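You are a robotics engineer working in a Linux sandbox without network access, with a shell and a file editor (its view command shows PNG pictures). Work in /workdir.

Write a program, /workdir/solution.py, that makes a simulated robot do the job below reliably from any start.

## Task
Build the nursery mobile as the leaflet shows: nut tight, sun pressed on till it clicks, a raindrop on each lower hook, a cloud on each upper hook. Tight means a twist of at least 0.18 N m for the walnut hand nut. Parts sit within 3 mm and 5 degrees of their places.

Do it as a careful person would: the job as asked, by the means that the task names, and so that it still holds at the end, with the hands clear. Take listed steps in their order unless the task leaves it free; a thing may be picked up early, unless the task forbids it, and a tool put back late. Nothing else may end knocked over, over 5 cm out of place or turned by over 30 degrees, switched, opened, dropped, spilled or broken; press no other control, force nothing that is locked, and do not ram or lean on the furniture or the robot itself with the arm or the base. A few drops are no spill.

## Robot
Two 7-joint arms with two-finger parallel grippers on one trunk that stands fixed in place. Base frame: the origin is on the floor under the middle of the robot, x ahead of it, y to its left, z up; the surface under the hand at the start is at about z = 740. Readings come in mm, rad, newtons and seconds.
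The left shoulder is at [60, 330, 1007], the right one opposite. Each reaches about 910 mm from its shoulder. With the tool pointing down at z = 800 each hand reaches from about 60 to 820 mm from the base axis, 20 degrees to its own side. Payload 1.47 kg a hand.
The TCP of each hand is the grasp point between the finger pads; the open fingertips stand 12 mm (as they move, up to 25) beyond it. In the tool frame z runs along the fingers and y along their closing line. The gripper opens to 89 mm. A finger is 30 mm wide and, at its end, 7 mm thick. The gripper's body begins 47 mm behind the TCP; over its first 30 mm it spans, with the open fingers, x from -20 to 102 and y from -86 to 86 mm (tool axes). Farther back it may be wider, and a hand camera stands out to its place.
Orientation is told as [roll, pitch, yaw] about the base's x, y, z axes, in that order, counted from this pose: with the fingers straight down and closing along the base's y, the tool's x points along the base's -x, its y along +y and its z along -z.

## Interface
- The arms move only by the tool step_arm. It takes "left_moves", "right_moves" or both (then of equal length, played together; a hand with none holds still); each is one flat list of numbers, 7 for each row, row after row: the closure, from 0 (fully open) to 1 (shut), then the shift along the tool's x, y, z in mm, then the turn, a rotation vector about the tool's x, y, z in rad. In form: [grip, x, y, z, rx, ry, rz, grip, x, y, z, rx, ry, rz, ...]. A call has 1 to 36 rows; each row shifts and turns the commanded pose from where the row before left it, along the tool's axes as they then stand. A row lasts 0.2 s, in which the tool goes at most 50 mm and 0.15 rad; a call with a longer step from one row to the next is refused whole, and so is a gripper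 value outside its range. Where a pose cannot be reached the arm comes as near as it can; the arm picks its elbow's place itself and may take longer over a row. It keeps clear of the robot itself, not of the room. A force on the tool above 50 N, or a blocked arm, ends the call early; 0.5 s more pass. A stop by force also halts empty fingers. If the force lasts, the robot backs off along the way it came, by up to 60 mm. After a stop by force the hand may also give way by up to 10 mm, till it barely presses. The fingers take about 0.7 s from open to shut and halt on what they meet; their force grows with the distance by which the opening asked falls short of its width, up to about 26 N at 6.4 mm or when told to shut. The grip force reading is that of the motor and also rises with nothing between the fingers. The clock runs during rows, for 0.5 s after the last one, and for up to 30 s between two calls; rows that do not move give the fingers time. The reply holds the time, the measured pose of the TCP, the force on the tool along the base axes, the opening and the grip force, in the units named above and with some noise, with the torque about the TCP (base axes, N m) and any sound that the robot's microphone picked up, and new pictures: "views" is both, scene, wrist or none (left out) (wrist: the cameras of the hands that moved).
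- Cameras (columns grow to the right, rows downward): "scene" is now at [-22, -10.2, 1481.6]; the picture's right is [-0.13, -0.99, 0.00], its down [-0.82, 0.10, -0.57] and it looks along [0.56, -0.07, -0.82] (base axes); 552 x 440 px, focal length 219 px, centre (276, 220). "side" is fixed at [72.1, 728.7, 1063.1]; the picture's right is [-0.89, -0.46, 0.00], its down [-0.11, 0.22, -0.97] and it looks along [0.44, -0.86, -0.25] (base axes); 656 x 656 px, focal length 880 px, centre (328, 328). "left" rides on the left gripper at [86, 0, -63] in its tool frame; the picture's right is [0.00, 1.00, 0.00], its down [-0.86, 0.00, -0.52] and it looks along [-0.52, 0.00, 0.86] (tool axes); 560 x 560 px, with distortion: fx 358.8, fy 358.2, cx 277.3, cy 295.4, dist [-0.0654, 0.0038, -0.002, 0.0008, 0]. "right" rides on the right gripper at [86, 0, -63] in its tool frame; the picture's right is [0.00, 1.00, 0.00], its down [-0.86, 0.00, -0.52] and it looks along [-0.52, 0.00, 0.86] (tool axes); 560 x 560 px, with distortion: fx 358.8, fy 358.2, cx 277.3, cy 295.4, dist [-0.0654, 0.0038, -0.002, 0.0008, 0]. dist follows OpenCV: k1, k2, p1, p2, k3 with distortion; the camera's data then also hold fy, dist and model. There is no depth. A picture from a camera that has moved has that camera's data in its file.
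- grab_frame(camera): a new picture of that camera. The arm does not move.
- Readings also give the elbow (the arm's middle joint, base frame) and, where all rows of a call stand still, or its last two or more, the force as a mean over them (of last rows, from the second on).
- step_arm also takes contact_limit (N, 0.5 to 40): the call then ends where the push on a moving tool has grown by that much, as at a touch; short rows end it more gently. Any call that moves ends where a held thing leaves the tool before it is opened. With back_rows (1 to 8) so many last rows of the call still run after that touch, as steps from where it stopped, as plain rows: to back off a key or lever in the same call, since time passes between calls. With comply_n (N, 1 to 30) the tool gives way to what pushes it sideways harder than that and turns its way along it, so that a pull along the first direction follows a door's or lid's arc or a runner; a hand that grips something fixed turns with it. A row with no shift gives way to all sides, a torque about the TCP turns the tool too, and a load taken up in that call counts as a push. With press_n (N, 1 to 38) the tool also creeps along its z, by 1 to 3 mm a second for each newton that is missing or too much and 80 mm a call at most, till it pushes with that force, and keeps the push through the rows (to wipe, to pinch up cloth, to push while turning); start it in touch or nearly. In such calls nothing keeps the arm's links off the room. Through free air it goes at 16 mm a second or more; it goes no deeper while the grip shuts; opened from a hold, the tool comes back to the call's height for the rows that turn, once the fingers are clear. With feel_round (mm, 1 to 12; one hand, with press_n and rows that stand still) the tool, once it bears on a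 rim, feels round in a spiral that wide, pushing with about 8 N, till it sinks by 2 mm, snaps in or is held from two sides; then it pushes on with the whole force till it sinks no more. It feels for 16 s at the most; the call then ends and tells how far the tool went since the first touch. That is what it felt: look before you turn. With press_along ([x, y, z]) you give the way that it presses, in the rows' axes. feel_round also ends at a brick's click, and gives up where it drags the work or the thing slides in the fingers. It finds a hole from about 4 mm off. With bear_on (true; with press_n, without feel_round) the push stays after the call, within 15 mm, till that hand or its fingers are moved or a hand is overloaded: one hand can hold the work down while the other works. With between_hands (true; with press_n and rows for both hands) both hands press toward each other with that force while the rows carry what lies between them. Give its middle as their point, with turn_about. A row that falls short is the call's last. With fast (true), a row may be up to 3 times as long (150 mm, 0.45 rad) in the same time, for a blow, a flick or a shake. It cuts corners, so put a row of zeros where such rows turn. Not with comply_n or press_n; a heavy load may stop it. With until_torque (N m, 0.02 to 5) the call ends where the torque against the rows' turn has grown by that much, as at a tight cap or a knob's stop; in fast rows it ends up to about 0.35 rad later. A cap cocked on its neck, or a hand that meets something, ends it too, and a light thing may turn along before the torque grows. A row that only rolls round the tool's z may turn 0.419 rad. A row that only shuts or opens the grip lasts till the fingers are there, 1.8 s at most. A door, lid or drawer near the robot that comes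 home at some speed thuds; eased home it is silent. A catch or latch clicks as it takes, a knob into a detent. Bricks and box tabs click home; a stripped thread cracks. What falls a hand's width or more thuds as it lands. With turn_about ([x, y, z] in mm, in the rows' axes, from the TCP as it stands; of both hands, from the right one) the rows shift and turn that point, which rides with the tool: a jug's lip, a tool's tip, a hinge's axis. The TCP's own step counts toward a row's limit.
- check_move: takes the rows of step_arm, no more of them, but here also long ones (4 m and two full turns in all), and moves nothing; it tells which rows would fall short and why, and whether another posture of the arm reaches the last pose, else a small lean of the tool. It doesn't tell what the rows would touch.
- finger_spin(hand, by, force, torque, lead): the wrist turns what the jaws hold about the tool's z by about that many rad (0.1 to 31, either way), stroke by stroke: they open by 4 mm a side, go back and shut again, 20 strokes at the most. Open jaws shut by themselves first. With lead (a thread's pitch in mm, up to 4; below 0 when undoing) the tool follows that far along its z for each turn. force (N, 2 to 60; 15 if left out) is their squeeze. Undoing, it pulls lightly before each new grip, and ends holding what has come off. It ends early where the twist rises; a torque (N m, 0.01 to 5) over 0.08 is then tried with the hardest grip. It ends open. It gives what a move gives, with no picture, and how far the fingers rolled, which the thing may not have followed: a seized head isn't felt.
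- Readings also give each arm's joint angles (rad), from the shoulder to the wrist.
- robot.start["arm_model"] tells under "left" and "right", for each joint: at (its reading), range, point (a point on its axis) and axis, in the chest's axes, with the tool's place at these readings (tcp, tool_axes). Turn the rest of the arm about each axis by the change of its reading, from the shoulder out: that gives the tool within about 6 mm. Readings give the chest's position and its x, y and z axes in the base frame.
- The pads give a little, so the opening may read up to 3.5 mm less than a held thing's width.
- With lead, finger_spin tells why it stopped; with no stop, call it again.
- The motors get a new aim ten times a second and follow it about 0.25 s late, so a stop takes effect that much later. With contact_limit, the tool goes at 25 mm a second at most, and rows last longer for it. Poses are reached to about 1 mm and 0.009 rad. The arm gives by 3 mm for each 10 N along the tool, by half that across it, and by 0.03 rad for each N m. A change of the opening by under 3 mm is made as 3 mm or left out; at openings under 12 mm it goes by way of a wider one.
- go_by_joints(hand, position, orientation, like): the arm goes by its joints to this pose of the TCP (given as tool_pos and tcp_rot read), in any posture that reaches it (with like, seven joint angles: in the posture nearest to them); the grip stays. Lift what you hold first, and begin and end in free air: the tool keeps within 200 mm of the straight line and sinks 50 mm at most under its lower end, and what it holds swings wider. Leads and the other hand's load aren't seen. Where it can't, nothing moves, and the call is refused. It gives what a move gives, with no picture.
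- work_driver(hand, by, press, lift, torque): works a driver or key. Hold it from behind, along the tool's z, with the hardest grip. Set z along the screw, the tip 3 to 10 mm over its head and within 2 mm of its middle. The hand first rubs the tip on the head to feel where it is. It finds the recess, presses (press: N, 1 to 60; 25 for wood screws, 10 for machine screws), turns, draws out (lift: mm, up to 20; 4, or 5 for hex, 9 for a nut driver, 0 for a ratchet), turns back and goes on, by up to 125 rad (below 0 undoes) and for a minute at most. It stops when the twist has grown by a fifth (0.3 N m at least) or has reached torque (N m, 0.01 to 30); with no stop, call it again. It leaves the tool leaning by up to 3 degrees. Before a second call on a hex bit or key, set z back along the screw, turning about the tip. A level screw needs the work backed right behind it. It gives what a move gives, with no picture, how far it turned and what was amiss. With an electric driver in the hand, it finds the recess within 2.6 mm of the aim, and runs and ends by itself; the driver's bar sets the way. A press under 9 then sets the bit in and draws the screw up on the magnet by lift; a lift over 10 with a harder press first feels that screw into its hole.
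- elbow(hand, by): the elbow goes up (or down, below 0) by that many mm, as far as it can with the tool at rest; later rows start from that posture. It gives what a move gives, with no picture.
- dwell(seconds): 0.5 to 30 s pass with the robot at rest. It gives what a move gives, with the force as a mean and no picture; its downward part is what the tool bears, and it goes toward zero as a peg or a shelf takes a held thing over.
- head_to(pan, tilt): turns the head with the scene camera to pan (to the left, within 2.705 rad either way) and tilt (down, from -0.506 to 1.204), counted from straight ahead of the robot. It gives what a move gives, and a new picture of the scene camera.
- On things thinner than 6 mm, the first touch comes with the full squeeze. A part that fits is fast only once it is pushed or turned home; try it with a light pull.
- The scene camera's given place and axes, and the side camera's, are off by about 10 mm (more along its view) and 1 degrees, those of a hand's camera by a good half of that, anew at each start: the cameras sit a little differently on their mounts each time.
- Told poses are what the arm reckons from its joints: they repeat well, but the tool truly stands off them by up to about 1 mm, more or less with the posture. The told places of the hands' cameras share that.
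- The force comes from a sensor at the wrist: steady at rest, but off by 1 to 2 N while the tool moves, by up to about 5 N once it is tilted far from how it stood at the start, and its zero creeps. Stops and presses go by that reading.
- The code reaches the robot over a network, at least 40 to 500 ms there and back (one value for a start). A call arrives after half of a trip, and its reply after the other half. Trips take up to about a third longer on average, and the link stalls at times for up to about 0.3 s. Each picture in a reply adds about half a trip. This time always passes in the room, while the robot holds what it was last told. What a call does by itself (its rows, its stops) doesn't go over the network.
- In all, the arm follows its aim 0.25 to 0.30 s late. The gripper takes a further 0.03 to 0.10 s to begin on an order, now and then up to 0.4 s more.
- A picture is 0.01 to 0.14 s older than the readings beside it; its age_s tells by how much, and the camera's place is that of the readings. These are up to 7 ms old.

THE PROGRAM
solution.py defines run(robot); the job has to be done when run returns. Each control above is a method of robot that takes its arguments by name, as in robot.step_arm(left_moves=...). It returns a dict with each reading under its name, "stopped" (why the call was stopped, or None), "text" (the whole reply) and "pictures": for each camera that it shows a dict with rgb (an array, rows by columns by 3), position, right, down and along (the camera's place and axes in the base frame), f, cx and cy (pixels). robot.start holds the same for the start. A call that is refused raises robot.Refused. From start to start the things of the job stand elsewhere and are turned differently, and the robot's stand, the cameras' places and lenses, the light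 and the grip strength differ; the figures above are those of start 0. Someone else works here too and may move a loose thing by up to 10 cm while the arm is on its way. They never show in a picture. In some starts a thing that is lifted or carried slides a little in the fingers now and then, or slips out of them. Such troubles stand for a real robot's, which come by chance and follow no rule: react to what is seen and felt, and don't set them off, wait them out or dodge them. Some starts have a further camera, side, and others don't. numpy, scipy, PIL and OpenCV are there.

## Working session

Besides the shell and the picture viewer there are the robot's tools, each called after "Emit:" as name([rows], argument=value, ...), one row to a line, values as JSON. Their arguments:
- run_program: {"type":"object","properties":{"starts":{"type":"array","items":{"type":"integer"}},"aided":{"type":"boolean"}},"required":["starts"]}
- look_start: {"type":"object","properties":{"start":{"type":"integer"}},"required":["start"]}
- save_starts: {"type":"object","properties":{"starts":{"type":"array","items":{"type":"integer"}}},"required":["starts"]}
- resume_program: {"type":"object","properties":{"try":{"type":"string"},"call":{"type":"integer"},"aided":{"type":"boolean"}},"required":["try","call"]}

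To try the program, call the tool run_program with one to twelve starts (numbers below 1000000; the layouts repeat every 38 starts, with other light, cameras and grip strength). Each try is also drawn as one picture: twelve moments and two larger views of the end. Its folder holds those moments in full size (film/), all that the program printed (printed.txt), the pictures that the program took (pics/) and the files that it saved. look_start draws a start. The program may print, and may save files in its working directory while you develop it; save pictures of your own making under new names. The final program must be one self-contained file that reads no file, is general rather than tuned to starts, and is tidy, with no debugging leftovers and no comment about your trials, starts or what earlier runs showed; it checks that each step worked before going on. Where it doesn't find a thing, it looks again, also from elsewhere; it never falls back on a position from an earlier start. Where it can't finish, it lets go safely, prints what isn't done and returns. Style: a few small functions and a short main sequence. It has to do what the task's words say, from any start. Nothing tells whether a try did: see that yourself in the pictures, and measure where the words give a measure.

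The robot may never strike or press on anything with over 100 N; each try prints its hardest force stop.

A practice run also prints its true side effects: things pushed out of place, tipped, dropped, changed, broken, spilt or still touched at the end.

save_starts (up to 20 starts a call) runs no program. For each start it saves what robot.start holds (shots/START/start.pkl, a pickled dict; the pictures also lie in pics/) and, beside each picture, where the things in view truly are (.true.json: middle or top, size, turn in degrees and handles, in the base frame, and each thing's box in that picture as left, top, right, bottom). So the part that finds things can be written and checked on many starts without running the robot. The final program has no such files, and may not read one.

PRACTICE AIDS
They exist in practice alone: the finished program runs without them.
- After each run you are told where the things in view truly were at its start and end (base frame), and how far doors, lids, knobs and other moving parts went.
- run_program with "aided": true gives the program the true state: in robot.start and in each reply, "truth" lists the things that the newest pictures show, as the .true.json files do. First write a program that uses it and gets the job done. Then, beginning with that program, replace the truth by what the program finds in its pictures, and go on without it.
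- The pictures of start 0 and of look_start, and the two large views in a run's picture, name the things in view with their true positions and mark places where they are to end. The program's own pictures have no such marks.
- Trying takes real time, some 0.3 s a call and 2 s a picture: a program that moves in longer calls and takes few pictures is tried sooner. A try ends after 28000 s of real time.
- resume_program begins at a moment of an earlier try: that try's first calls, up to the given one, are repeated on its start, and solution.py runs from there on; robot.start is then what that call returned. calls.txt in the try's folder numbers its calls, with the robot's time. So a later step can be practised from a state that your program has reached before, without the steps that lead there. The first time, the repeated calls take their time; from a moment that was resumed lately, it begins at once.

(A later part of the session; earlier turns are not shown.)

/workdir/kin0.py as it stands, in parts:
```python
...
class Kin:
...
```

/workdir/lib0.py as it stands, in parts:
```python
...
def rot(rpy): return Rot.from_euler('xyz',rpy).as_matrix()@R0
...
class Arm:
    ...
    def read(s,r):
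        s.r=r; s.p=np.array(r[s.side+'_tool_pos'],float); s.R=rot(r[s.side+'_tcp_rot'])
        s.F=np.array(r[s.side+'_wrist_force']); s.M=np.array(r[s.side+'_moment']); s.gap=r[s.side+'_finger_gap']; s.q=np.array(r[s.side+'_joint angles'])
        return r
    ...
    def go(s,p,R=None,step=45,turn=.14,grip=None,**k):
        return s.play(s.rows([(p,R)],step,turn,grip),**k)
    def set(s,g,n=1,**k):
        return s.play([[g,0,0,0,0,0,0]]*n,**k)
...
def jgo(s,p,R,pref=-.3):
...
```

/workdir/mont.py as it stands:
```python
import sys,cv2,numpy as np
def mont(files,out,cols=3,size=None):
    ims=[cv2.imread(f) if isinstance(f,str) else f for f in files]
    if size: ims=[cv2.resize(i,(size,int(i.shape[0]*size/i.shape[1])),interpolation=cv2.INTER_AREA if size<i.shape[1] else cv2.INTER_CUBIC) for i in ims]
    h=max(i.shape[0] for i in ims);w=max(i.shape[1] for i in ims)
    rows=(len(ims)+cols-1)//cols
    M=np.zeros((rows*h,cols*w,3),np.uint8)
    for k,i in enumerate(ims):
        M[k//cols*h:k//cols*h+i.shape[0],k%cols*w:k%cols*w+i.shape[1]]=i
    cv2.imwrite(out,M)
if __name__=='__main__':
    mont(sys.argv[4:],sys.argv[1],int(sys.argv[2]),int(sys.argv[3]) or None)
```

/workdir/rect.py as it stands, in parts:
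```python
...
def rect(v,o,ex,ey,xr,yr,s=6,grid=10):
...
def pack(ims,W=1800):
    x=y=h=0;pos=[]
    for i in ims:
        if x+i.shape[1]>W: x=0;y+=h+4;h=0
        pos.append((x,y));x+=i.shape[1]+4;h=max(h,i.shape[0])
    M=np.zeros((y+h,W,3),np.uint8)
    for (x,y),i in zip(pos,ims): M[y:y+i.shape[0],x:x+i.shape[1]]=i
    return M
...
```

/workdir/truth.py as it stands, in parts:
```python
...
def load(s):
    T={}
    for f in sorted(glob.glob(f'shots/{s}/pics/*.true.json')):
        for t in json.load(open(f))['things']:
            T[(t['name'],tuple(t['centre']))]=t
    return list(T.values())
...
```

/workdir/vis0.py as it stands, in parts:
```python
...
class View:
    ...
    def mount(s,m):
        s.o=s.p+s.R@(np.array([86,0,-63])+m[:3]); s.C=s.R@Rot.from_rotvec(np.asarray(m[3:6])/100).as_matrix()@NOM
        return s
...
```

View /workdir/v/a.png

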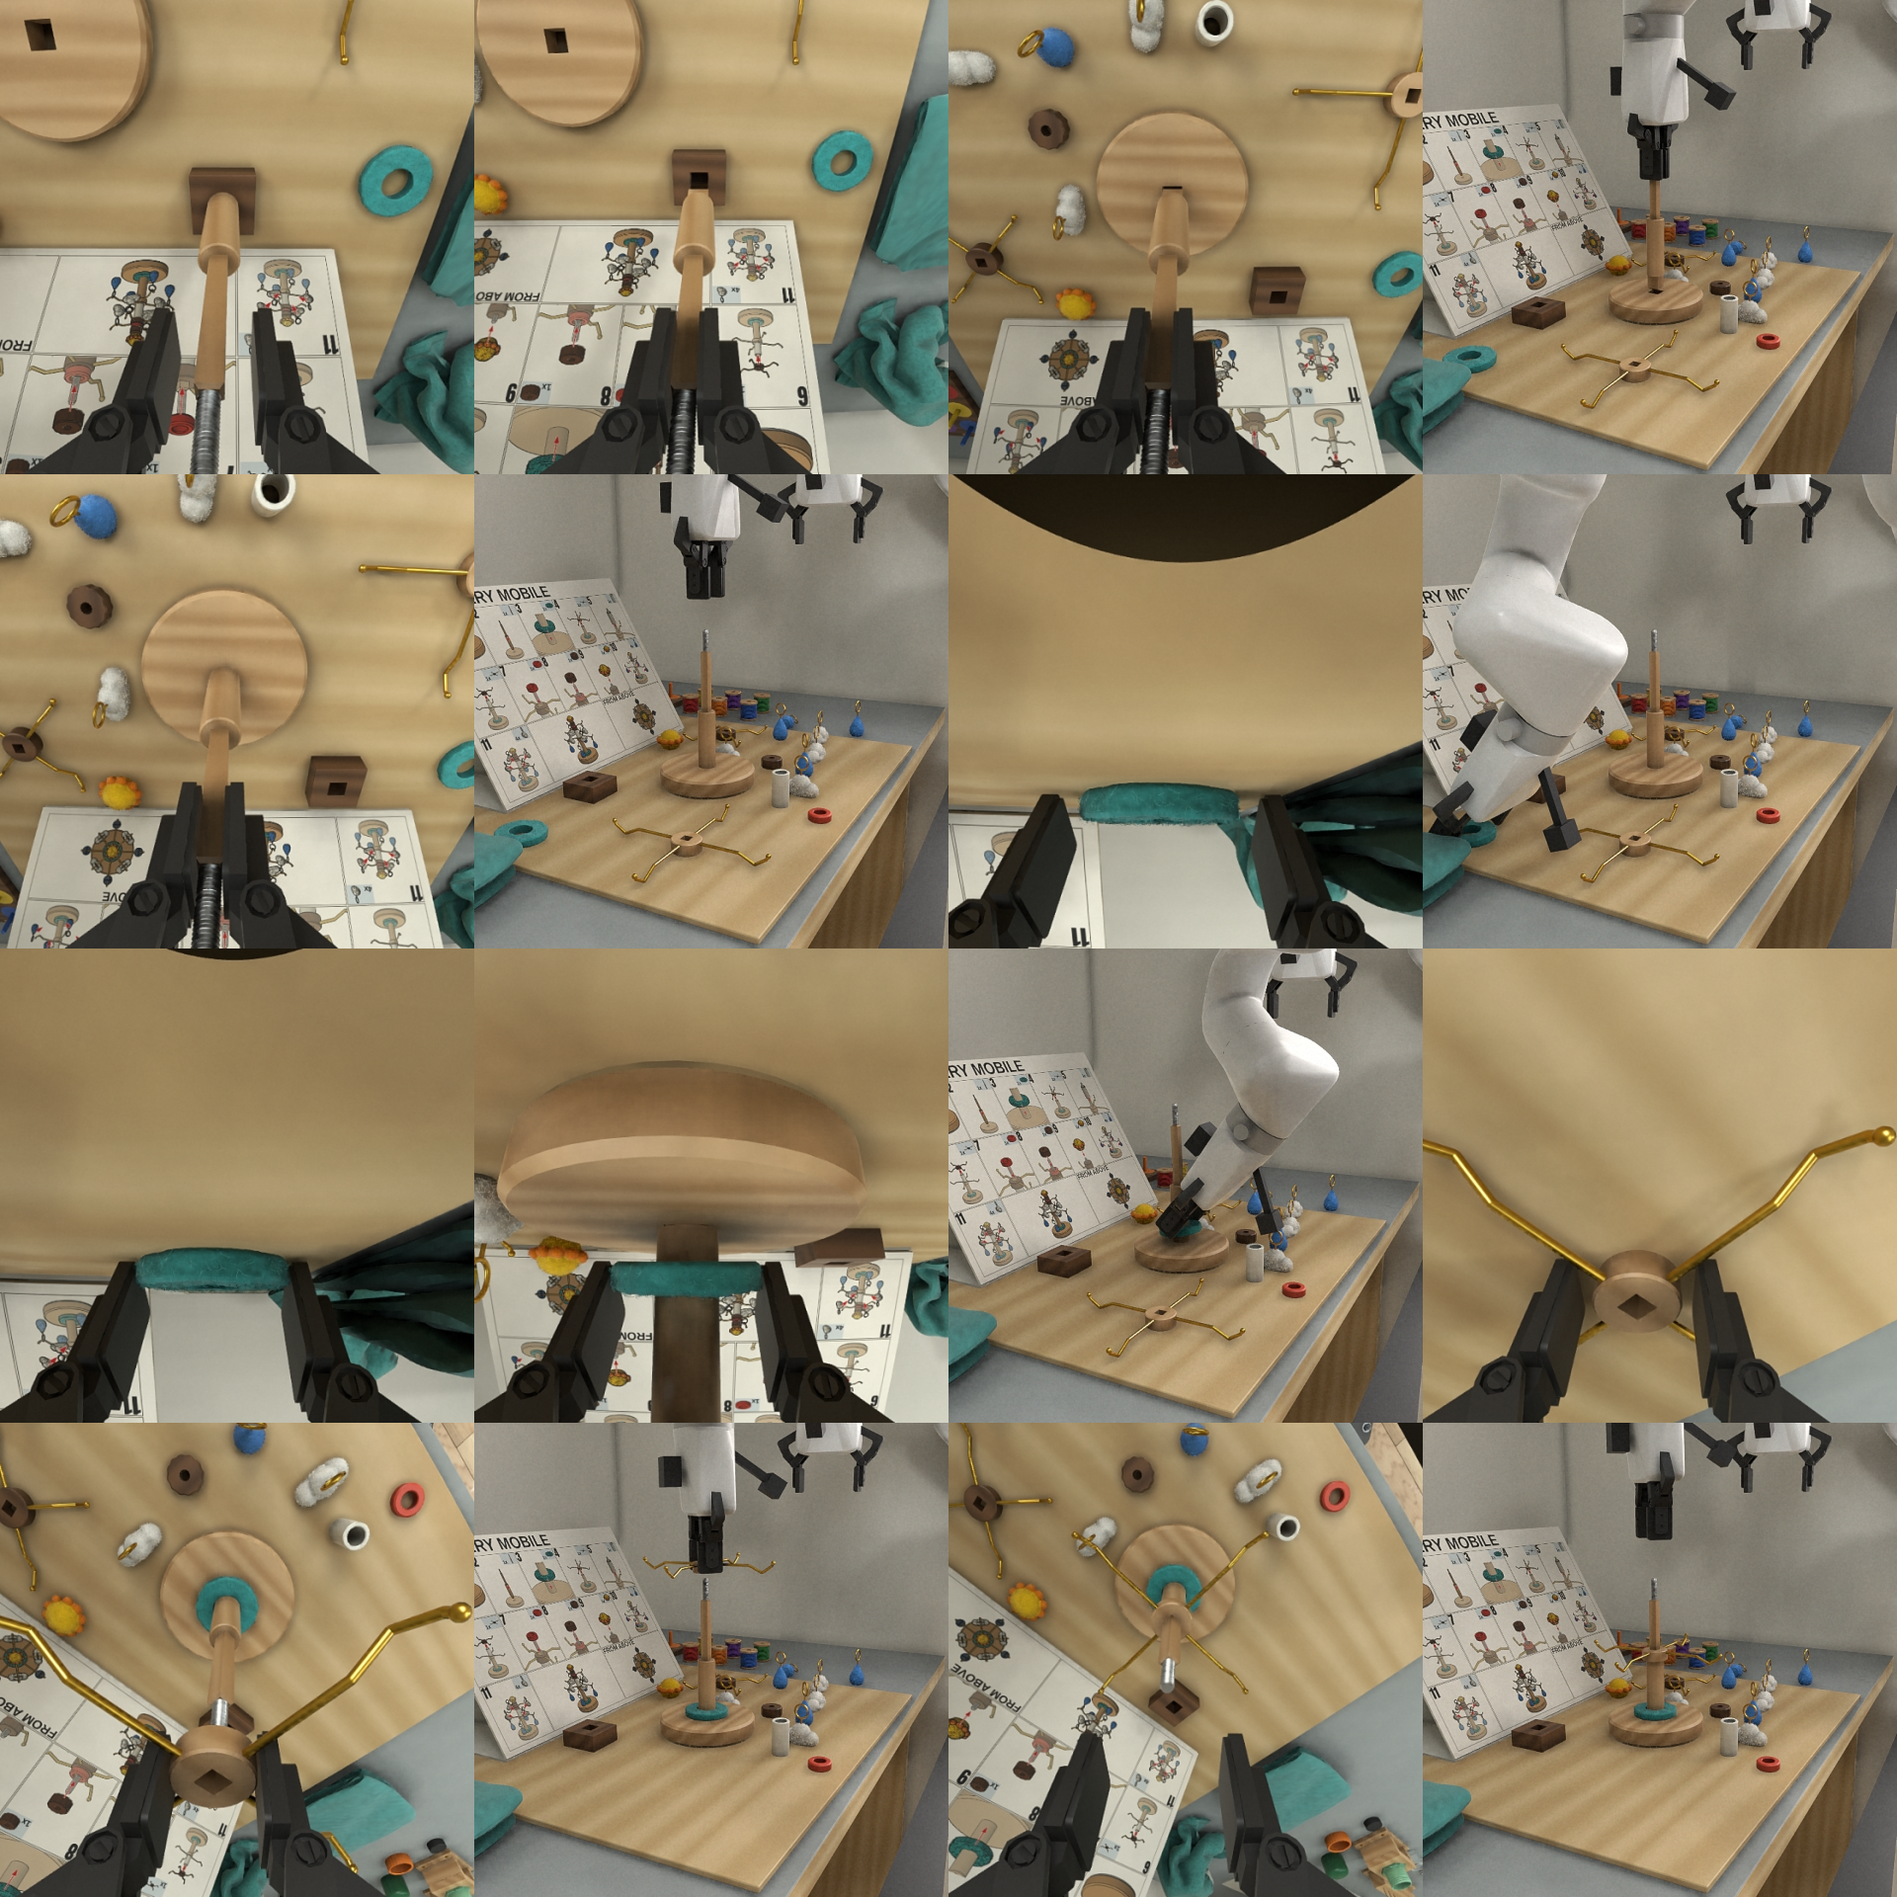

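```bash
cd /workdir; tail -5 runs/008_start0/calls.txt | cut -c1-200; cat > t3.py <<'E'
from rect import *
G,M=pickle.load(open('cal2_tool.pkl','rb'))
L=pickle.load(open('runs/008_start0/log.pkl','rb'))
print([l['tag'] for l in L])
V=[View(l).mount(M[int(l['side']=='left')]) for l in L]
V7=[View(l).mount(M[int(l['side']=='left')]) for l in pickle.load(open('runs/007_start0/log.pkl','rb'))]
Z=[0,0,1];Y=[0.024,1,0];X=[1,-.024,0]
ims=[rect(V[0],[578-3.7,99,0],Y,Z,(-12,12),(915,965),16,5),rect(V7[0],[578-3.7,99,0],Y,Z,(-12,12),(915,965),16,5),rect(V7[0],[578,99,0],Y,Z,(-12,12),(915,965),16,5),rect(V[-1],[460,-8,0],[-.69,.72,0],Z,(-12,12),(915,965),16,5)]
cv2.imwrite('v/a.png',pack(ims))
E
python t3.py
```

```text
54 86.5 s grab_frame
55 87.6 s step_arm
56 88.8 s step_arm
57 89.9 s step_arm
58 90.0 s grab_frame
['pre', 'lift', 'above', 'in', 'teal pre', 'teal shut', 'teal above', 'teal down', 'teal off', 'cross pre', 'cross shut', 'cross above', 'cross down', 'off']
```

View /workdir/v/a.png

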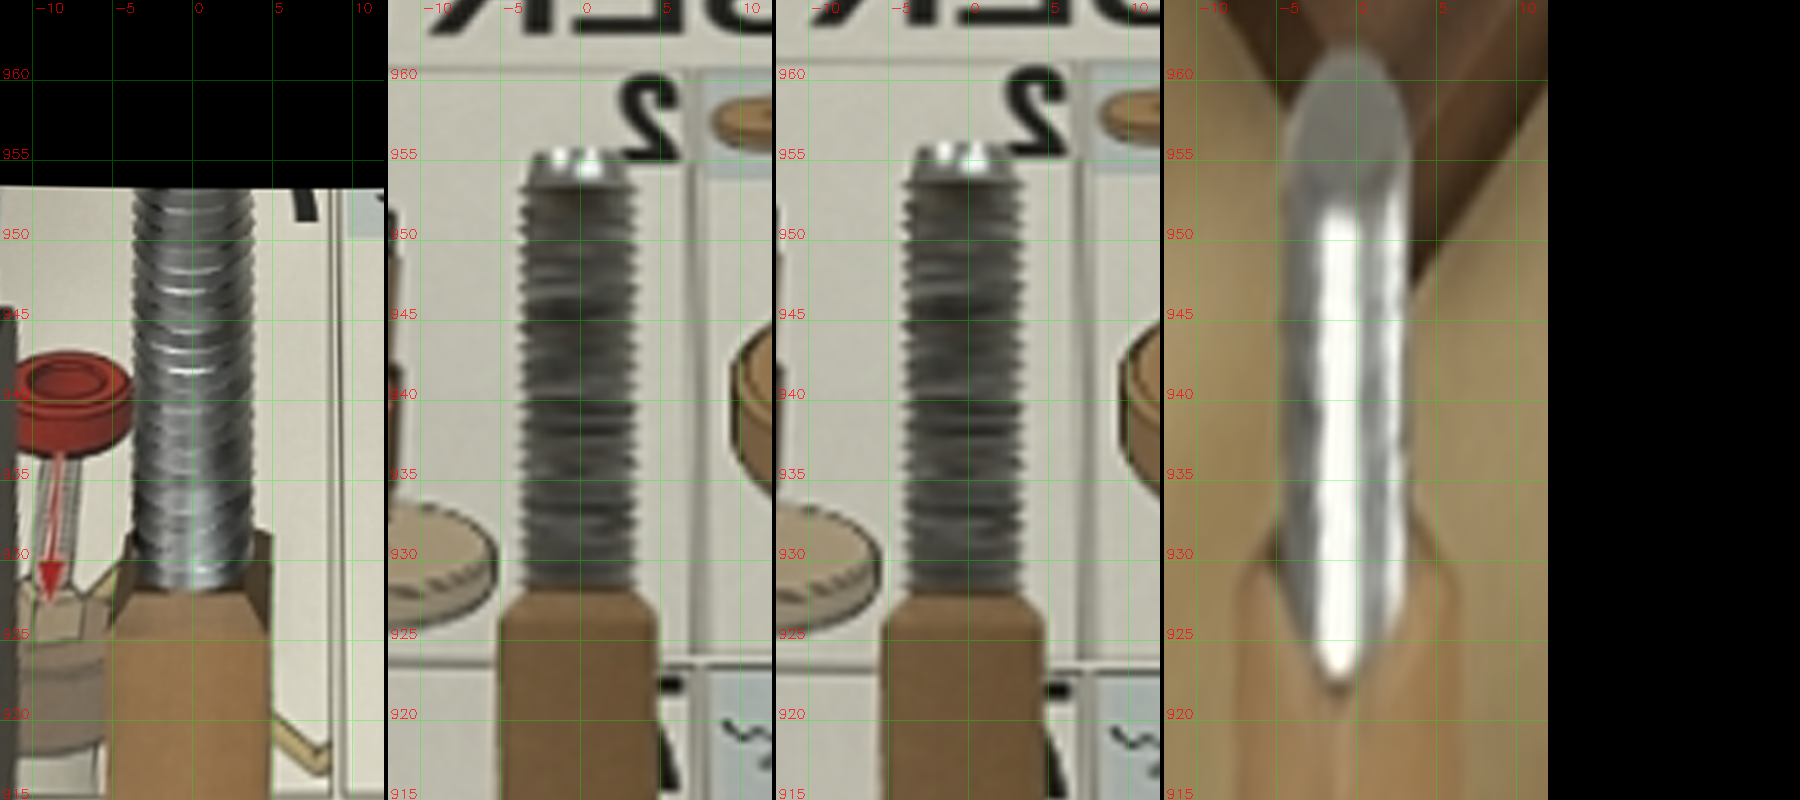

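```bash
cd /workdir; cat > solution.py <<'E'
import os,sys,pickle
def run(robot):
    sys.path.insert(0,'/workdir')
    from lib0 import Arm,rot,np,Rot,Kin
    print(list(robot.start))
    AM=pickle.load(open('/workdir/shots/0/start.pkl','rb'))['arm_model']
    robot.start.setdefault('arm_model',AM)
    L,R=Arm(robot,'left'),Arm(robot,'right'); L.k=Kin(AM['left']); R.k=Kin(AM['right'])
    log=[]
    def say(A,tag):
        r=A.r; print(tag,'p',A.p,'rot',r[A.side+'_tcp_rot'],'F',A.F,'M',A.M,'gap',A.gap,r[A.side+'_grasp_force'],r['stopped'],[l for l in r['text'].split('\n') if not l.startswith(('left','right','chest','head','time'))])
    def snap(A,tag):
        r=A.set(A.grip,2,views='wrist'); p=r['pictures'][A.side]; say(A,tag)
        log.append(dict(side=A.side,cam=A.side,pic=p,p=A.p.copy(),R=A.R.copy(),gap=A.gap,q=A.q.copy(),tag=tag))
        pickle.dump(log,open('log.pkl','wb'))
    def side(): robot.grab_frame(camera='side')
    G=lambda gap:1-gap/89
    bx,by,ya=460.05,-8.1,-.024
    L.grip=G(46)
    def stack(A,name,xy,z,yaw,gap,h,seat,yaw2=None,release=True):
        Rv=rot([0,0,yaw]); t=np.array([*xy,z])
        A.go([A.p[0],A.p[1],1040]); A.jgo([*xy,1000],Rv,0); A.set(G(gap)); A.go(t+[0,0,40],Rv); A.go(t,Rv,step=4,contact_limit=3); snap(A,name+' pre')
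        A.set(1); snap(A,name+' shut'); off=A.p[2]-747
        Rv=rot([0,0,yaw if yaw2 is None else yaw2])
        A.go([*xy,958+off+25]); t=np.array([bx,by,958+off+8]); A.jgo(t+[0,0,17],Rv,0); A.go(t,Rv); snap(A,name+' above')
        A.go([bx,by,seat+off-1],Rv,step=2.5,contact_limit=3); say(A,name+' down'); print('bottom at',A.p[2]-off); snap(A,name+' down'); side()
        if release: A.set(G(gap)); say(A,'open'); A.go([bx,by,1040],Rv)
    stack(L,'sleeve',(340,24),802,0,36,44,863)
    stack(L,'red?',(282,45),773,0,42,10,975,release=False) if 0 else None
    L.jgo([400,250,1060],rot([0,0,0]),0)
    stack(R,'small',(530,-210),773,ya-np.pi/2,46,14,907)
    R.jgo([400,-300,1060],rot([0,0,-1.5]),0)
    stack(L,'red',(282,45),773,0,42,10,921)
    L.jgo([400,250,1060],rot([0,0,0]),0)
    stack(R,'nut',(405,-108),773,-np.pi/2,44,14,945,release=False)
    for i in range(7):
        r=R.read(robot.finger_spin(hand='right',by=31,force=15,torque=.3,lead=1.25)); say(R,'spin'); print(r['time']); side()
        if 'twist' in r['text'] or 'tight' in r['text']: break
E
```

```text
(no output)
```

Emit:
resume_program(try="008_start0", call=58)

```text
start 0: the program ran to its end; ended at 217 s after 84 calls; force stops 0; side effects: none; picture: runs/009_start0/film.png
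truly, at the start (base frame, mm): mobile post middle [578.0, 99.0, 852.0], turned -91.0 degrees; teal felt ring middle [566.0, 240.0, 752.0], turned -91.0 degrees; large hook cross middle [385.0, 184.0, 756.0], turned -91.0 degrees; white spacer sleeve middle [340.0, 24.0, 769.0], turned 79.0 degrees; small hook cross middle [530.0, -210.0, 756.0], turned -91.0 degrees; red spacer ring middle [282.0, 45.0, 752.0], turned -136.0 degrees; blue felt raindrop middle [348.0, -89.0, 779.0], turned 128.0 degrees; white felt cloud middle [356.0, -166.0, 774.0], turned -91.0 degrees; blue felt raindrop middle [468.0, -357.0, 750.0], turned 177.0 degrees; white felt cloud middle [380.0, -257.0, 774.0], turned -91.0 degrees; blue felt raindrop middle [445.0, -245.0, 779.0], turned -19.0 degrees; white felt cloud middle [329.0, -21.0, 774.0], turned -9.0 degrees; blue felt raindrop middle [341.0, -345.0, 772.0], turned 81.0 degrees; white felt cloud middle [478.0, -104.0, 774.0], turned 171.0 degrees; walnut hand nut middle [405.0, -108.0, 754.0], turned 173.0 degrees; yellow felt sun middle [587.0, -121.0, 762.0], turned -91.0 degrees
truly, at the end (base frame, mm): mobile post middle [460.0, -8.0, 854.0], turned -91.0 degrees; teal felt ring middle [461.0, -8.0, 776.0], turned -90.0 degrees; large hook cross middle [461.0, -8.0, 858.0], turned -90.0 degrees; white spacer sleeve middle [460.0, -9.0, 885.0], turned 80.0 degrees; small hook cross middle [460.0, -8.0, 915.0], turned -87.0 degrees; red spacer ring middle [460.0, -8.0, 926.0], turned -132.0 degrees; blue felt raindrop middle [348.0, -89.0, 779.0], turned 128.0 degrees; white felt cloud middle [356.0, -166.0, 774.0], turned -91.0 degrees; blue felt raindrop middle [468.0, -357.0, 750.0], turned 177.0 degrees; white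 felt cloud middle [380.0, -257.0, 774.0], turned -91.0 degrees; blue felt raindrop middle [445.0, -245.0, 779.0], turned -19.0 degrees; white felt cloud middle [329.0, -21.0, 774.0], turned -9.0 degrees; blue felt raindrop middle [341.0, -345.0, 772.0], turned 81.0 degrees; white felt cloud middle [478.0, -104.0, 774.0], turned 171.0 degrees; walnut hand nut middle [405.0, -108.0, 754.0], turned 173.0 degrees; yellow felt sun middle [587.0, -121.0, 762.0], turned -91.0 degrees
1.569] F [-0.3 -0.8  0.2] M [ 0.11 -0.04  0.03] gap 0.0 20.5 None ['hardest press of base, trunk or arm so far: 47 N', 'stops so far: 2']
bottom at 942.9
nut down p [ 460.2   -8.6 1008.5] rot [0.005, 0.0, -1.569] F [-0.3 -0.6  0.4] M [ 0.08 -0.04  0.02] gap 0.0 20.4 None ['hardest press of base, trunk or arm so far: 47 N', 'stops so far: 2']
spin p [ 460.2   -8.6 1008.4] rot [0.004, 0.0, -1.569] F [-0.2 -0.8  0.4] M [ 0.11 -0.03  0.02] gap 0.0 21.1 the jaws are shut, and hold nothing ['hardest press of base, trunk or arm so far: 47 N', 'stops so far: 2', 'fingers rolled: 0.0', 'strokes: 0', 'stopped: the jaws are shut, and hold nothing']
203.4
spin p [ 460.2   -8.6 1008.4] rot [0.004, 0.0, -1.569] F [-0.1 -0.7  0.2] M [ 0.09 -0.03  0.02] gap 0.0 20.8 the jaws are shut, and hold nothing ['hardest press of base, trunk or arm so far: 47 N', 'stops so far: 2', 'fingers rolled: 0.0', 'strokes: 0', 'stopped: the jaws are shut, and hold nothing']
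205.7
spin p [ 460.2   -8.6 1008.4] rot [0.004, 0.0, -1.569] F [-0.2 -0.5  0.3] M [ 0.08 -0.03  0.02] gap 0.0 20.5 the jaws are shut, and hold nothing ['hardest press of base, trunk or arm so far: 47 N', 'stops so far: 2', 'fingers rolled: 0.0', 'strokes: 0', 'stopped: the jaws are shut, and hold nothing']
208.0
spin p [ 460.2   -8.6 1008.4] rot [0.004, 0.0, -1.569] F [-0.1 -0.6  0.3] M [ 0.09 -0.02  0.01] gap 0.0 20.6 the jaws are shut, and hold nothing ['hardest press of base, trunk or arm so far: 47 N', 'stops so far: 2', 'fingers rolled: 0.0', 'strokes: 0', 'stopped: the jaws are shut, and hold nothing']
210.3
spin p [ 460.2   -8.6 1008.4] rot [0.004, 0.0, -1.569] F [-0.1 -0.6  0.1] M [ 0.09 -0.02  0.02] gap 0.0 20.5 the jaws are shut, and hold nothing ['hardest press of base, trunk or arm so far: 47 N', 'stops so far: 2', 'fingers rolled: 0.0', 'strokes: 0', 'stopped: the jaws are shut, and hold nothing']
212.7
spin p [ 460.2   -8.6 1008.4] rot [0.004, 0.0, -1.569] F [-0.1 -0.7  0.3] M [ 0.1  -0.01  0.02] gap 0.0 20.1 the jaws are shut, and hold nothing ['hardest press of base, trunk or arm so far: 47 N', 'stops so far: 2', 'fingers rolled: 0.0', 'strokes: 0', 'stopped: the jaws are shut, and hold nothing']
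214.9
spin p [ 460.2   -8.6 1008.4] rot [0.004, 0.0, -1.569] F [-0.2 -0.8  0.2] M [ 0.12 -0.04  0.02] gap 0.0 20.5 the jaws are shut, and hold nothing ['hardest press of base, trunk or arm so far: 47 N', 'stops so far: 2', 'fingers rolled: 0.0', 'strokes: 0', 'stopped: the jaws are shut, and hold nothing']
217.2
```

```bash
cd /workdir; cut -c1-330 runs/009_start0/printed.txt | head -48; ls runs/009_start0/pics | grep png | tr '\n' ' '; grep -n . runs/009_start0/calls.txt | tail -90 | tr '\n' ';' | cut -c1-3000
```

```text
['stopped', 'text', 'time', 'left_tool_pos', 'left_tcp_rot', 'left_wrist_force', 'left_moment', 'left_finger_gap', 'left_grasp_force', 'left_joint angles', 'left_elbow', 'right_tool_pos', 'right_tcp_rot', 'right_wrist_force', 'right_moment', 'right_finger_gap', 'right_grasp_force', 'right_joint angles', 'right_elbow', 'chest pos
jgo [ 340   24 1000] [-0.5 -0.3 -0.2] [ 0.83 -0.2   0.    2.16  0.    1.18 -2.31] [-0.01  0.    0.01 -0.   -0.    0.   -0.  ] 92.8 None
sleeve pre p [340.4  24.7 801.8] rot [-0.002, -0.003, -0.002] F [ 0.3  0.  -0.9] M [-0.02  0.05  0.  ] gap 36.0 0.0 None []
sleeve shut p [340.6  24.7 801.8] rot [-0.002, 0.002, -0.004] F [0.6 0.2 0.2] M [-0.04  0.1  -0.01] gap 21.7 26.2 None []
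jgo [ 460.   -8. 1038.] [ 0.1 -0.2  0. ] [ 0.7   0.15 -0.    1.65  0.    1.34 -2.44] [ 0.  0. -0. -0.  0.  0. -0.] 105.2 None
sleeve above p [ 459.3   -8.  1021. ] rot [-0.002, 0.002, 0.005] F [ 0.4 -0.4 -0.4] M [0.04 0.06 0.  ] gap 21.7 26.6 None []
STOP stopped in row 6 (left hand): the force on the tool changed by as much as was asked; the commanded pose now lies on the row's line, as far along as the tool got
sleeve down p [460.6  -8.  917.9] rot [-0.002, 0.001, -0.003] F [ 0.4 -0.1  0.6] M [0.02 0.04 0.  ] gap 21.7 25.9 stopped in row 6 (left hand): the force on the tool changed by as much as was asked; the commanded pose now lies on the row's line, as far along as the tool got ["stopped in row 6 (left hand): the force on the tool c
bottom at 863.1
sleeve down p [460.7  -8.  917.9] rot [-0.002, 0.001, -0.003] F [0.  0.1 0.3] M [-0.02 -0.02 -0.01] gap 21.7 25.6 None []
open p [460.7  -8.  917.9] rot [-0.002, 0.001, -0.003] F [0.1 0.  0.2] M [ 0.    0.02 -0.01] gap 35.7 0.0 None []
jgo [ 400  250 1060] [-0.6  0.5 -0.2] [ 0.23 -0.44 -0.    2.2  -0.    1.38 -2.91] [ 0.02 -0.01 -0.02  0.   -0.   -0.    0.01] 122.3 None
STOP stopped in row 1 (right hand): the arm was blocked (forearm on something outside); the commanded pose is now the measured one
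jgo [ 530 -210 1000] [-129.2 -115.    62. ] [ 0.25  0.03 -0.    1.91 -0.    1.2  -1.3 ] [-1.86  1.06  2.28  0.23 -0.76  0.61  0.45] 126.1 stopped (right hand): the arm was blocked; the commanded pose is now the measured one
small pre p [ 529.7 -210.   773.4] rot [0.007, 0.0, -1.595] F [ 0.1 -0.3  0.4] M [0.05 0.02 0.02] gap 45.8 0.1 None ['hardest press of base, trunk or arm so far: 47 N', 'stops so far: 2']
small shut p [ 529.7 -210.1  772.7] rot [0.005, 0.0, -1.595] F [ 0.2 -0.3  0.2] M [0.05 0.03 0.01] gap 33.9 25.9 None ['hardest press of base, trunk or arm so far: 47 N', 'stops so far: 2']
REFUSED [ 460.05   -8.1  1008.7 ] it found no way there; nothing moved
small above p [460.4  -8.3 991.1] rot [0.003, -0.003, -1.597] F [ 0.1 -0.3  0.2] M [0.05 0.02 0.02] gap 33.9 25.9 None ['hardest press of base, trunk or arm so far: 47 N', 'stops so far: 2']
STOP stopped in row 24 (right hand): the force on the tool changed by as much as was asked; the commanded pose now lies on the row's line, as far along as the tool got
small down p [460.9  -7.6 933. ] rot [-0.005, -0.001, -1.597] F [-0.1 -0.5  0.7] M [ 0.05 -0.02  0.02] gap 33.9 25.8 stopped in row 24 (right hand): the force on the tool changed by as much as was asked; the commanded pose now lies on the row's line, as far along as the tool got ['hardest press of base, trunk or arm so far: 47 N
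bottom at 907.3
small down p [460.8  -8.5 933. ] rot [-0.005, -0.001, -1.597] F [ 0.1 -0.3  0.5] M [0.07 0.01 0.02] gap 33.9 26.1 None ['hardest press of base, trunk or arm so far: 47 N', 'stops so far: 2']
open p [460.8  -8.5 933. ] rot [-0.005, -0.002, -1.588] F [-0.2 -0.4  0.3] M [ 0.06 -0.03  0.02] gap 45.8 0.1 None ['hardest press of base, trunk or arm so far: 47 N', 'stops so far: 2']
jgo [ 400 -300 1060] [-0.4 -0.3  0. ] [ 0.09 -0.47 -0.    2.22 -0.    1.39 -1.55] [ 0.01 -0.   -0.01  0.   -0.   -0.    0.  ] 153.3 None
jgo [ 282   45 1000] [-0.2  0.  -0.2] [ 0.91 -0.39  0.    2.33  0.    1.2  -2.23] [-0.01  0.    0.01  0.    0.   -0.    0.  ] 155.9 None
red pre p [282.5  45.  773.2] rot [0.0, -0.002, 0.002] F [-0.1 -0.2  0. ] M [ 0.02 -0.02 -0.01] gap 41.6 0.1 None ['hardest press of base, trunk or arm so far: 47 N', 'stops so far: 2']
red shut p [282.5  45.  773.3] rot [0.0, -0.002, -0.004] F [ 0.1 -0.2 -0.2] M [0.02 0.01 0.  ] gap 28.0 26.1 None ['hardest press of base, trunk or arm so far: 47 N', 'stops so far: 2']
jgo [ 460.   -8. 1009.] [-0.9  0.2  0.2] [ 0.7   0.16 -0.    1.73  0.    1.26 -2.44] [ 0.06 -0.   -0.06  0.01  0.01 -0.   -0.  ] 168.9 None
red above p [461.   -8.2 992. ] rot [-0.001, -0.002, 0.002] F [ 0.  -0.1 -0.3] M [ 0.01  0.   -0.01] gap 28.0 25.4 None ['hardest press of base, trunk or arm so far: 47 N', 'stops so far: 2']
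red down p [459.3  -8.3 947.5] rot [0.0, 0.002, -0.003] F [0.3 0.  1.6] M [-0.03  0.    0.  ] gap 28.0 25.6 None ['hardest press of base, trunk or arm so far: 47 N', 'stops so far: 2']
bottom at 921.2
red down p [459.2  -8.2 947.5] rot [0.0, 0.002, -0.003] F [ 0.6 -0.2  2. ] M [0.   0.04 0.  ] gap 28.0 25.8 None ['hardest press of base, trunk or arm so far: 47 N', 'stops so far: 2']
open p [459.2  -8.4 946.4] rot [0.0, 0.002, -0.003] F [ 0.2 -0.2 -0.1] M [0.03 0.05 0.  ] gap 42.0 0.0 None ['hardest press of base, trunk or arm so far: 47 N', 'stops so far: 2']
jgo [ 400  250 1060] [-0.5  0.7 -0.1] [ 0.23 -0.44 -0.    2.2  -0.    1.38 -2.91] [ 0.03 -0.   -0.02  0.   -0.01 -0.    0.01] 181.2 None
jgo [ 405 -108 1000] [-0.1 -0.6  0. ] [ 0.57 -0.22  0.    2.18  0.    1.18 -1.  ] [ 0.   -0.   -0.    0.   -0.01 -0.    0.  ] 184.4 None
STOP stopped in row 3 (right hand): the force on the tool changed by as much as was asked; the commanded pose now lies on the row's line, as far along as the tool got
nut pre p [ 404.3 -106.9  813.2] rot [0.004, 0.005, -1.574] F [-1.6 -2.   3.4] M [ 0.14 -0.27 -0.08] gap 43.0 0.0 None ['hardest press of base, trunk or arm so far: 47 N', 'stops so far: 2']
nut shut p [ 404.5 -107.1  812.1] rot [-0.007, 0.009, -1.571] F [-0.1 -0.7  0.2] M [ 0.1  -0.01  0.02] gap 0.0 21.1 None ['hardest press of base, trunk or arm so far: 47 N', 'stops so far: 2']
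jgo [ 460.   -8. 1048.] [0.1 0.5 0.1] [ 0.68  0.12 -0.    1.67 -0.    1.36 -0.89] [-0.09  0.01  0.1  -0.01 -0.01  0.01  0.01] 195.6 None
nut above p [ 459.8   -8.3 1031.3] rot [0.004, 0.0, -1.569] F [ 0.  -0.7  0.3] M [0.11 0.01 0.02] gap 0.0 20.5 None ['hardest press of base, trunk or arm so far: 47 N', 'stops so far: 2']
nut down p [ 460.2   -8.5 1008. ] rot [0.004, 0.0, -1.569] F [-0.3 -0.8  0.2] M [ 0.11 -0.04  0.03] gap 0.0 20.5 None ['hardest press of base, trunk or arm so far: 47 N', 'stops so far: 2']
bottom at 942.9
nut down p [ 460.2   -8.6 1008.5] rot [0.005, 0.0, -1.569] F [-0.3 -0.6  0.4] M [ 0.08 -0.04  0.02] gap 0.0 20.4 None ['hardest press of base, trunk or arm so far: 47 N', 'stops so far: 2']
spin p [ 460.2   -8.6 1008.4] rot [0.004, 0.0, -1.569] F [-0.2 -0.8  0.4] M [ 0.11 -0.03  0.02] gap 0.0 21.1 the jaws are shut, and hold nothing ['hardest press of base, trunk or arm so far: 47 N', 'stops so far: 2', 'fingers rolled: 0.0', 'strokes: 0', 'stopped: the jaws are shut, and hold nothing']
203.4
spin p [ 460.2   -8.6 1008.4] rot [0.004, 0.0, -1.569] F [-0.1 -0.7  0.2] M [ 0.09 -0.03  0.02] gap 0.0 20.8 the jaws are shut, and hold nothing ['hardest press of base, trunk or arm so far: 47 N', 'stops so far: 2', 'fingers rolled: 0.0', 'strokes: 0', 'stopped: the jaws are shut, and hold nothing']
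205.7
spin p [ 460.2   -8.6 1008.4] rot [0.004, 0.0, -1.569] F [-0.2 -0.5  0.3] M [ 0.08 -0.03  0.02] gap 0.0 20.5 the jaws are shut, and hold nothing ['hardest press of base, trunk or arm so far: 47 N', 'stops so far: 2', 'fingers rolled: 0.0', 'strokes: 0', 'stopped: the jaws are shut, and hold nothing']
073_side.png 081_left.png 083_left.png 088_left.png 092_left.png 093_side.png 104_right.png 106_right.png 111_right.png 114_right.png 115_side.png 125_left.png 127_left.png 132_left.png 135_left.png 136_side.png 146_right.png 148_right.png 153_right.png 155_right.png 156_side.png 158_side.png 160_side.png 163_side.png 165_side.png 167_side.png 169_side.png 171_side.png 52:52 85.3 s step_arm;53:53 86.3 s step_arm;54:54 86.5 s grab_frame;55:55 87.6 s step_arm;56:56 88.8 s step_arm;57:57 89.9 s step_arm;58:58 90.0 s grab_frame;59:59 91.2 s step_arm;60:60 92.8 s go_by_joints;61:61 93.8 s step_arm;62:62 95.4 s step_arm;63:63 98.2 s step_arm;64:64 99.3 s step_arm;65:65 100.5 s step_arm;66:66 101.6 s step_arm;67:67 103.5 s step_arm;68:68 105.2 s go_by_joints;69:69 106.0 s step_arm;70:70 107.1 s step_arm;71:71 115.0 s step_arm;72:72 117.1 s step_arm;73:73 118.2 s step_arm;74:74 118.3 s grab_frame;75:75 119.4 s step_arm;76:76 120.8 s step_arm;77:77 122.3 s go_by_joints;78:78 123.8 s step_arm;79:79 126.1 s go_by_joints;80:80 127.9 s step_arm;81:81 129.9 s step_arm;82:82 132.6 s step_arm;83:83 133.7 s step_arm;84:84 135.3 s step_arm;85:85 136.3 s step_arm;86:86 138.2 s step_arm;87:87 140.0 s step_arm;88:88 141.0 s step_arm;89:89 146.8 s step_arm;90:90 147.9 s step_arm;91:91 148.0 s grab_frame;92:92 149.1 s step_arm;93:93 150.4 s step_arm;94:94 153.3 s go_by_joints;95:95 154.1 s step_arm;96:96 155.9 s go_by_joints;97:97 157.0 s step_arm;98:98 158.6 s step_arm;99:99 161.4 s step_arm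;100:100 162.5 s step_arm;101:101 163.6 s step_arm;102:102 164.7 s step_arm;103:103 166.6 s step_arm;104:104 168.9 s go_by_joints;105:105 169.8 s step_arm;106:106 171.6 s step_arm;107:107 176.1 s step_arm;108:108 177.1 s step_arm;109:109 177.3 s grab_frame;110:110 178.4 s step_arm;111:111 179.7 s step_arm;112:112 181.2 s go_by_joints;113:113 182.1 s step_arm;114:114 184.4 s go_by_joints;115:115 186.0 s step_arm;116:116 187.8 s step_arm;117:117 189.0 s step_arm;118:118 190.1 s step_arm;119:119 191.4 s step_arm;120:120 192.4 s step_arm;121:121 194.3 s step_arm;122:122 195.6 s go_by_joints;123:123 196.4 s step_arm;124:124 197.5 s step_arm;125:125 200.0 s step_arm;126:126 201.0 s step_arm;127:127 201.2 s grab_frame;128:128 203.4 s finger_spin;129:129 203.5 s grab_frame;130:130 205.7 s finger_spin;131:131 205.8 s grab_frame;132:132 208.0 s finger_spin;133:133 208.1 s grab_frame;134:134 210.3 s finger_spin;135:135 210.4 s grab_frame;136:136 212.7 s finger_spin;137:137 212.8 s grab_frame;138:138 214.9 s finger_spin;139:139 215.1 s grab_frame;140:140 217.2 s finger_spin;141:141 217.3 s grab_frame;
```

```bash
cd /workdir; cat > hdr.py <<'E'
import sys,pickle
from lib0 import Arm,rot,np,Rot,Kin
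def setup(robot):
    AM=pickle.load(open('/workdir/shots/0/start.pkl','rb'))['arm_model']
    L,R=Arm(robot,'left'),Arm(robot,'right'); L.k=Kin(AM['left']); R.k=Kin(AM['right'])
    robot.start.setdefault('arm_model',AM)
    log=[]
    def say(A,tag):
        r=A.r; print(tag,r['time'],'p',A.p,'rot',r[A.side+'_tcp_rot'],'F',A.F,'M',A.M,'gap',A.gap,r[A.side+'_grasp_force'],[l[:150] for l in r['text'].split('\n') if not l.startswith(('left','right','chest','head','time','hardest','stops so'))])
    def snap(A,tag):
        r=A.set(A.grip,2,views='wrist'); p=r['pictures'][A.side]; say(A,tag)
        log.append(dict(side=A.side,cam=A.side,pic=p,p=A.p.copy(),R=A.R.copy(),gap=A.gap,q=A.q.copy(),tag=tag))
        pickle.dump(log,open('log.pkl','wb'))
    def side(): robot.grab_frame(camera='side')
    return L,R,say,snap,side,lambda gap:1-gap/89
E
cat > solution.py <<'E'
import os,sys,pickle
def run(robot):
    sys.path.insert(0,'/workdir')
    from hdr import setup,rot,np,Rot
    L,R,say,snap,side,G=setup(robot)
    bx,by,ya=460.05,-8.1,-.024
    def stack(A,name,xy,z,yaw,gap,h,seat,yaw2=None,release=True):
        Rv=rot([0,0,yaw]); t=np.array([*xy,z])
        A.go([A.p[0],A.p[1],1040]); A.jgo([*xy,1040],Rv,0); A.set(G(gap)); A.go(t+[0,0,140],Rv); A.go(t,Rv,step=4,contact_limit=3); snap(A,name+' pre')
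        A.set(1); snap(A,name+' shut'); off=A.p[2]-747
        A.go([*xy,958+off+45]); Rv=rot([0,0,yaw if yaw2 is None else yaw2]); t=np.array([bx,by,958+off+8]); A.jgo(t+[0,0,37],Rv,0); A.go(t,Rv); snap(A,name+' above')
        A.go([bx,by,seat+off-1],Rv,step=2.5,contact_limit=3); say(A,name+' down'); print('bottom at',A.p[2]-off); side()
    R.jgo([400,-300,1060],rot([0,0,-1.5]),0)
    stack(L,'nut',(405,-108),773,.8,44,14,945)
    for i in range(7):
        r=L.read(robot.finger_spin(hand='left',by=31,force=15,torque=.3,lead=1.25)); say(L,'spin'); side()
        if 'stopped:' in r['text'] and 'twist' in r['text']: break
    print({k:v for k,v in r.items() if not k.startswith(('left','right'))})
    L.grip=G(40); snap(L,'after')
E
```

```text
(no output)
```

Emit:
resume_program(try="009_start0", call=114)

```text
start 0: the program ran to its end; ended at 668 s after 30 calls; force stops 0; side effects: none; picture: runs/010_start0/film.png
truly, at the start (base frame, mm): mobile post middle [578.0, 99.0, 852.0], turned -91.0 degrees; teal felt ring middle [566.0, 240.0, 752.0], turned -91.0 degrees; large hook cross middle [385.0, 184.0, 756.0], turned -91.0 degrees; white spacer sleeve middle [340.0, 24.0, 769.0], turned 79.0 degrees; small hook cross middle [530.0, -210.0, 756.0], turned -91.0 degrees; red spacer ring middle [282.0, 45.0, 752.0], turned -136.0 degrees; blue felt raindrop middle [348.0, -89.0, 779.0], turned 128.0 degrees; white felt cloud middle [356.0, -166.0, 774.0], turned -91.0 degrees; blue felt raindrop middle [468.0, -357.0, 750.0], turned 177.0 degrees; white felt cloud middle [380.0, -257.0, 774.0], turned -91.0 degrees; blue felt raindrop middle [445.0, -245.0, 779.0], turned -19.0 degrees; white felt cloud middle [329.0, -21.0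, 774.0], turned -9.0 degrees; blue felt raindrop middle [341.0, -345.0, 772.0], turned 81.0 degrees; white felt cloud middle [478.0, -104.0, 774.0], turned 171.0 degrees; walnut hand nut middle [405.0, -108.0, 754.0], turned 173.0 degrees; yellow felt sun middle [587.0, -121.0, 762.0], turned -91.0 degrees
truly, at the end (base frame, mm): mobile post middle [458.0, -7.0, 854.0], turned -77.0 degrees; teal felt ring middle [458.0, -7.0, 776.0], turned -73.0 degrees; large hook cross middle [458.0, -7.0, 858.0], turned -78.0 degrees; white spacer sleeve middle [457.0, -7.0, 885.0], turned 91.0 degrees; small hook cross middle [457.0, -7.0, 915.0], turned -79.0 degrees; red spacer ring middle [457.0, -7.0, 926.0], turned -125.0 degrees; blue felt raindrop middle [348.0, -89.0, 779.0], turned 128.0 degrees; white felt cloud middle [356.0, -166.0, 774.0], turned -91.0 degrees; blue felt raindrop middle [468.0, -357.0, 750.0], turned 177.0 degrees; white felt cloud middle [380.0, -257.0, 774.0], turned -91.0 degrees; blue felt raindrop middle [445.0, -245.0, 779.0], turned -19.0 degrees; white felt cloud middle [329.0, -21.0, 774.0], turned -9.0 degrees; blue felt raindrop middle [341.0, -345.0, 772.0], turned 81.0 degrees; white felt cloud middle [478.0, -104.0, 774.0], turned 171.0 degrees; walnut hand nut middle [458.0, -7.0, 938.0], turned 115.0 degrees; yellow felt sun middle [587.0, -121.0, 762.0], turned -91.0 degrees
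2 -0.1] M [0.02 0.03 0.  ] gap 29.7 25.6 []
bottom at 944.8
spin 272.8 p [460.4  -8.2 967.1] rot [-0.009, 0.002, -0.255] F [0.5 0.  0. ] M [ 0.    0.07 -0.01] gap 44.4 0.1 ['fingers rolled: 16.755', 'strokes: 6']
spin 332.6 p [461.   -7.3 964.2] rot [0.007, 0.007, -0.253] F [ 0.1 -0.5 -0.2] M [0.07 0.02 0.01] gap 44.4 0.1 ['fingers rolled: 15.708', 'strokes: 6']
spin 398.9 p [460.7  -7.4 963. ] rot [0.011, -0.009, 1.531] F [ 0.7 -0.3  0.1] M [ 0.04  0.12 -0.01] gap 44.4 0.1 ['fingers rolled: 10.786', 'strokes: 7']
spin 467.8 p [459.   -8.5 962.7] rot [0.007, 0.004, -0.395] F [ 0.6 -0.2  0.4] M [ 0.02  0.09 -0.01] gap 44.4 0.1 ['fingers rolled: 11.345', 'strokes: 10']
spin 537.4 p [459.9  -8.2 963. ] rot [-0.002, -0.012, -0.382] F [ 0.5 -0.1  0. ] M [0.01 0.09 0.  ] gap 44.4 0.0 ['fingers rolled: 15.708', 'strokes: 7']
spin 597.8 p [458.4  -5.5 963.2] rot [-0.012, -0.003, -0.37] F [ 1.1 -0.3  0.5] M [ 0.05  0.17 -0.01] gap 44.4 0.0 ['fingers rolled: 15.708', 'strokes: 6']
spin 667.0 p [459.4  -4.9 963.6] rot [-0.005, 0.012, 0.697] F [ 0.7 -0.2  0.4] M [0.02 0.11 0.  ] gap 44.4 0.0 ['fingers rolled: 11.502', 'strokes: 8']
{'stopped': None, 'text': 'time: 667.0\nleft_tool_pos: [459.4, -4.9, 963.6]\nleft_tcp_rot: [-0.005, 0.012, 0.697]\nleft_wrist_force: [0.7, -0.2, 0.4]\nleft_mean force: [0.83, -0.39, 0.4]\nleft_moment: [0.02, 0.11, 0.0]\nleft_finger_gap: 44.4\nleft_grasp_force: 0.0\nleft_joint angles: [0.248, 0.192, 0.482, 1.84, -0.084, 1.129, -1.688]\nleft_elbow: [153.0, 282.0, 1286.0]\nright_tool_pos: [400.0, -298.9, 1059.8]\nright_tcp_rot: [-0.003, 0.0, -1.499]\nright_wrist_force: [0.3, -0.7, 0.2]\nright_mean force: [0.27, -0.76, 0.31]\nright_moment: [0.13, 0.04, 0.02]\nright_finger_gap: 45.5\nright_grasp_force: 0.0\nright_joint angles: [0.105, -0.466, -0.01, 2.218, -0.005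, 1.393, -1.546]\nright_elbow: [-23.9, -338.9, 1292.1]\nchest position: [-0.1, 0.1, 1007.0]\nchest axes: [[1.0, 0.0, 0.0], [0.0, 1.0, 0.0], [0.0, 0.0, 1.0]]\nhead pan, tilt: [-0.127, 0.97]\nhardest press of base, trunk or arm so far: 47 N\nstops so far: 2\nfingers rolled: 11.502\nstrokes: 8', 'time': 667.0, 'chest position': [-0.1, 0.1, 1007.0], 'chest axes': [[1.0, 0.0, 0.0], [0.0, 1.0, 0.0], [0.0, 0.0, 1.0]], 'head pan, tilt': [-0.127, 0.97], 'hardest press of base, trunk or arm so far': '47 N', 'stops so far': 2, 'fingers rolled': 11.502, 'strokes': 8, 'pictures': {}}
after 668.4 p [459.4  -4.9 963.6] rot [-0.005, 0.012, 0.697] F [ 0.9 -0.1  0.4] M [ 0.01  0.14 -0.01] gap 40.2 0.1 []
```

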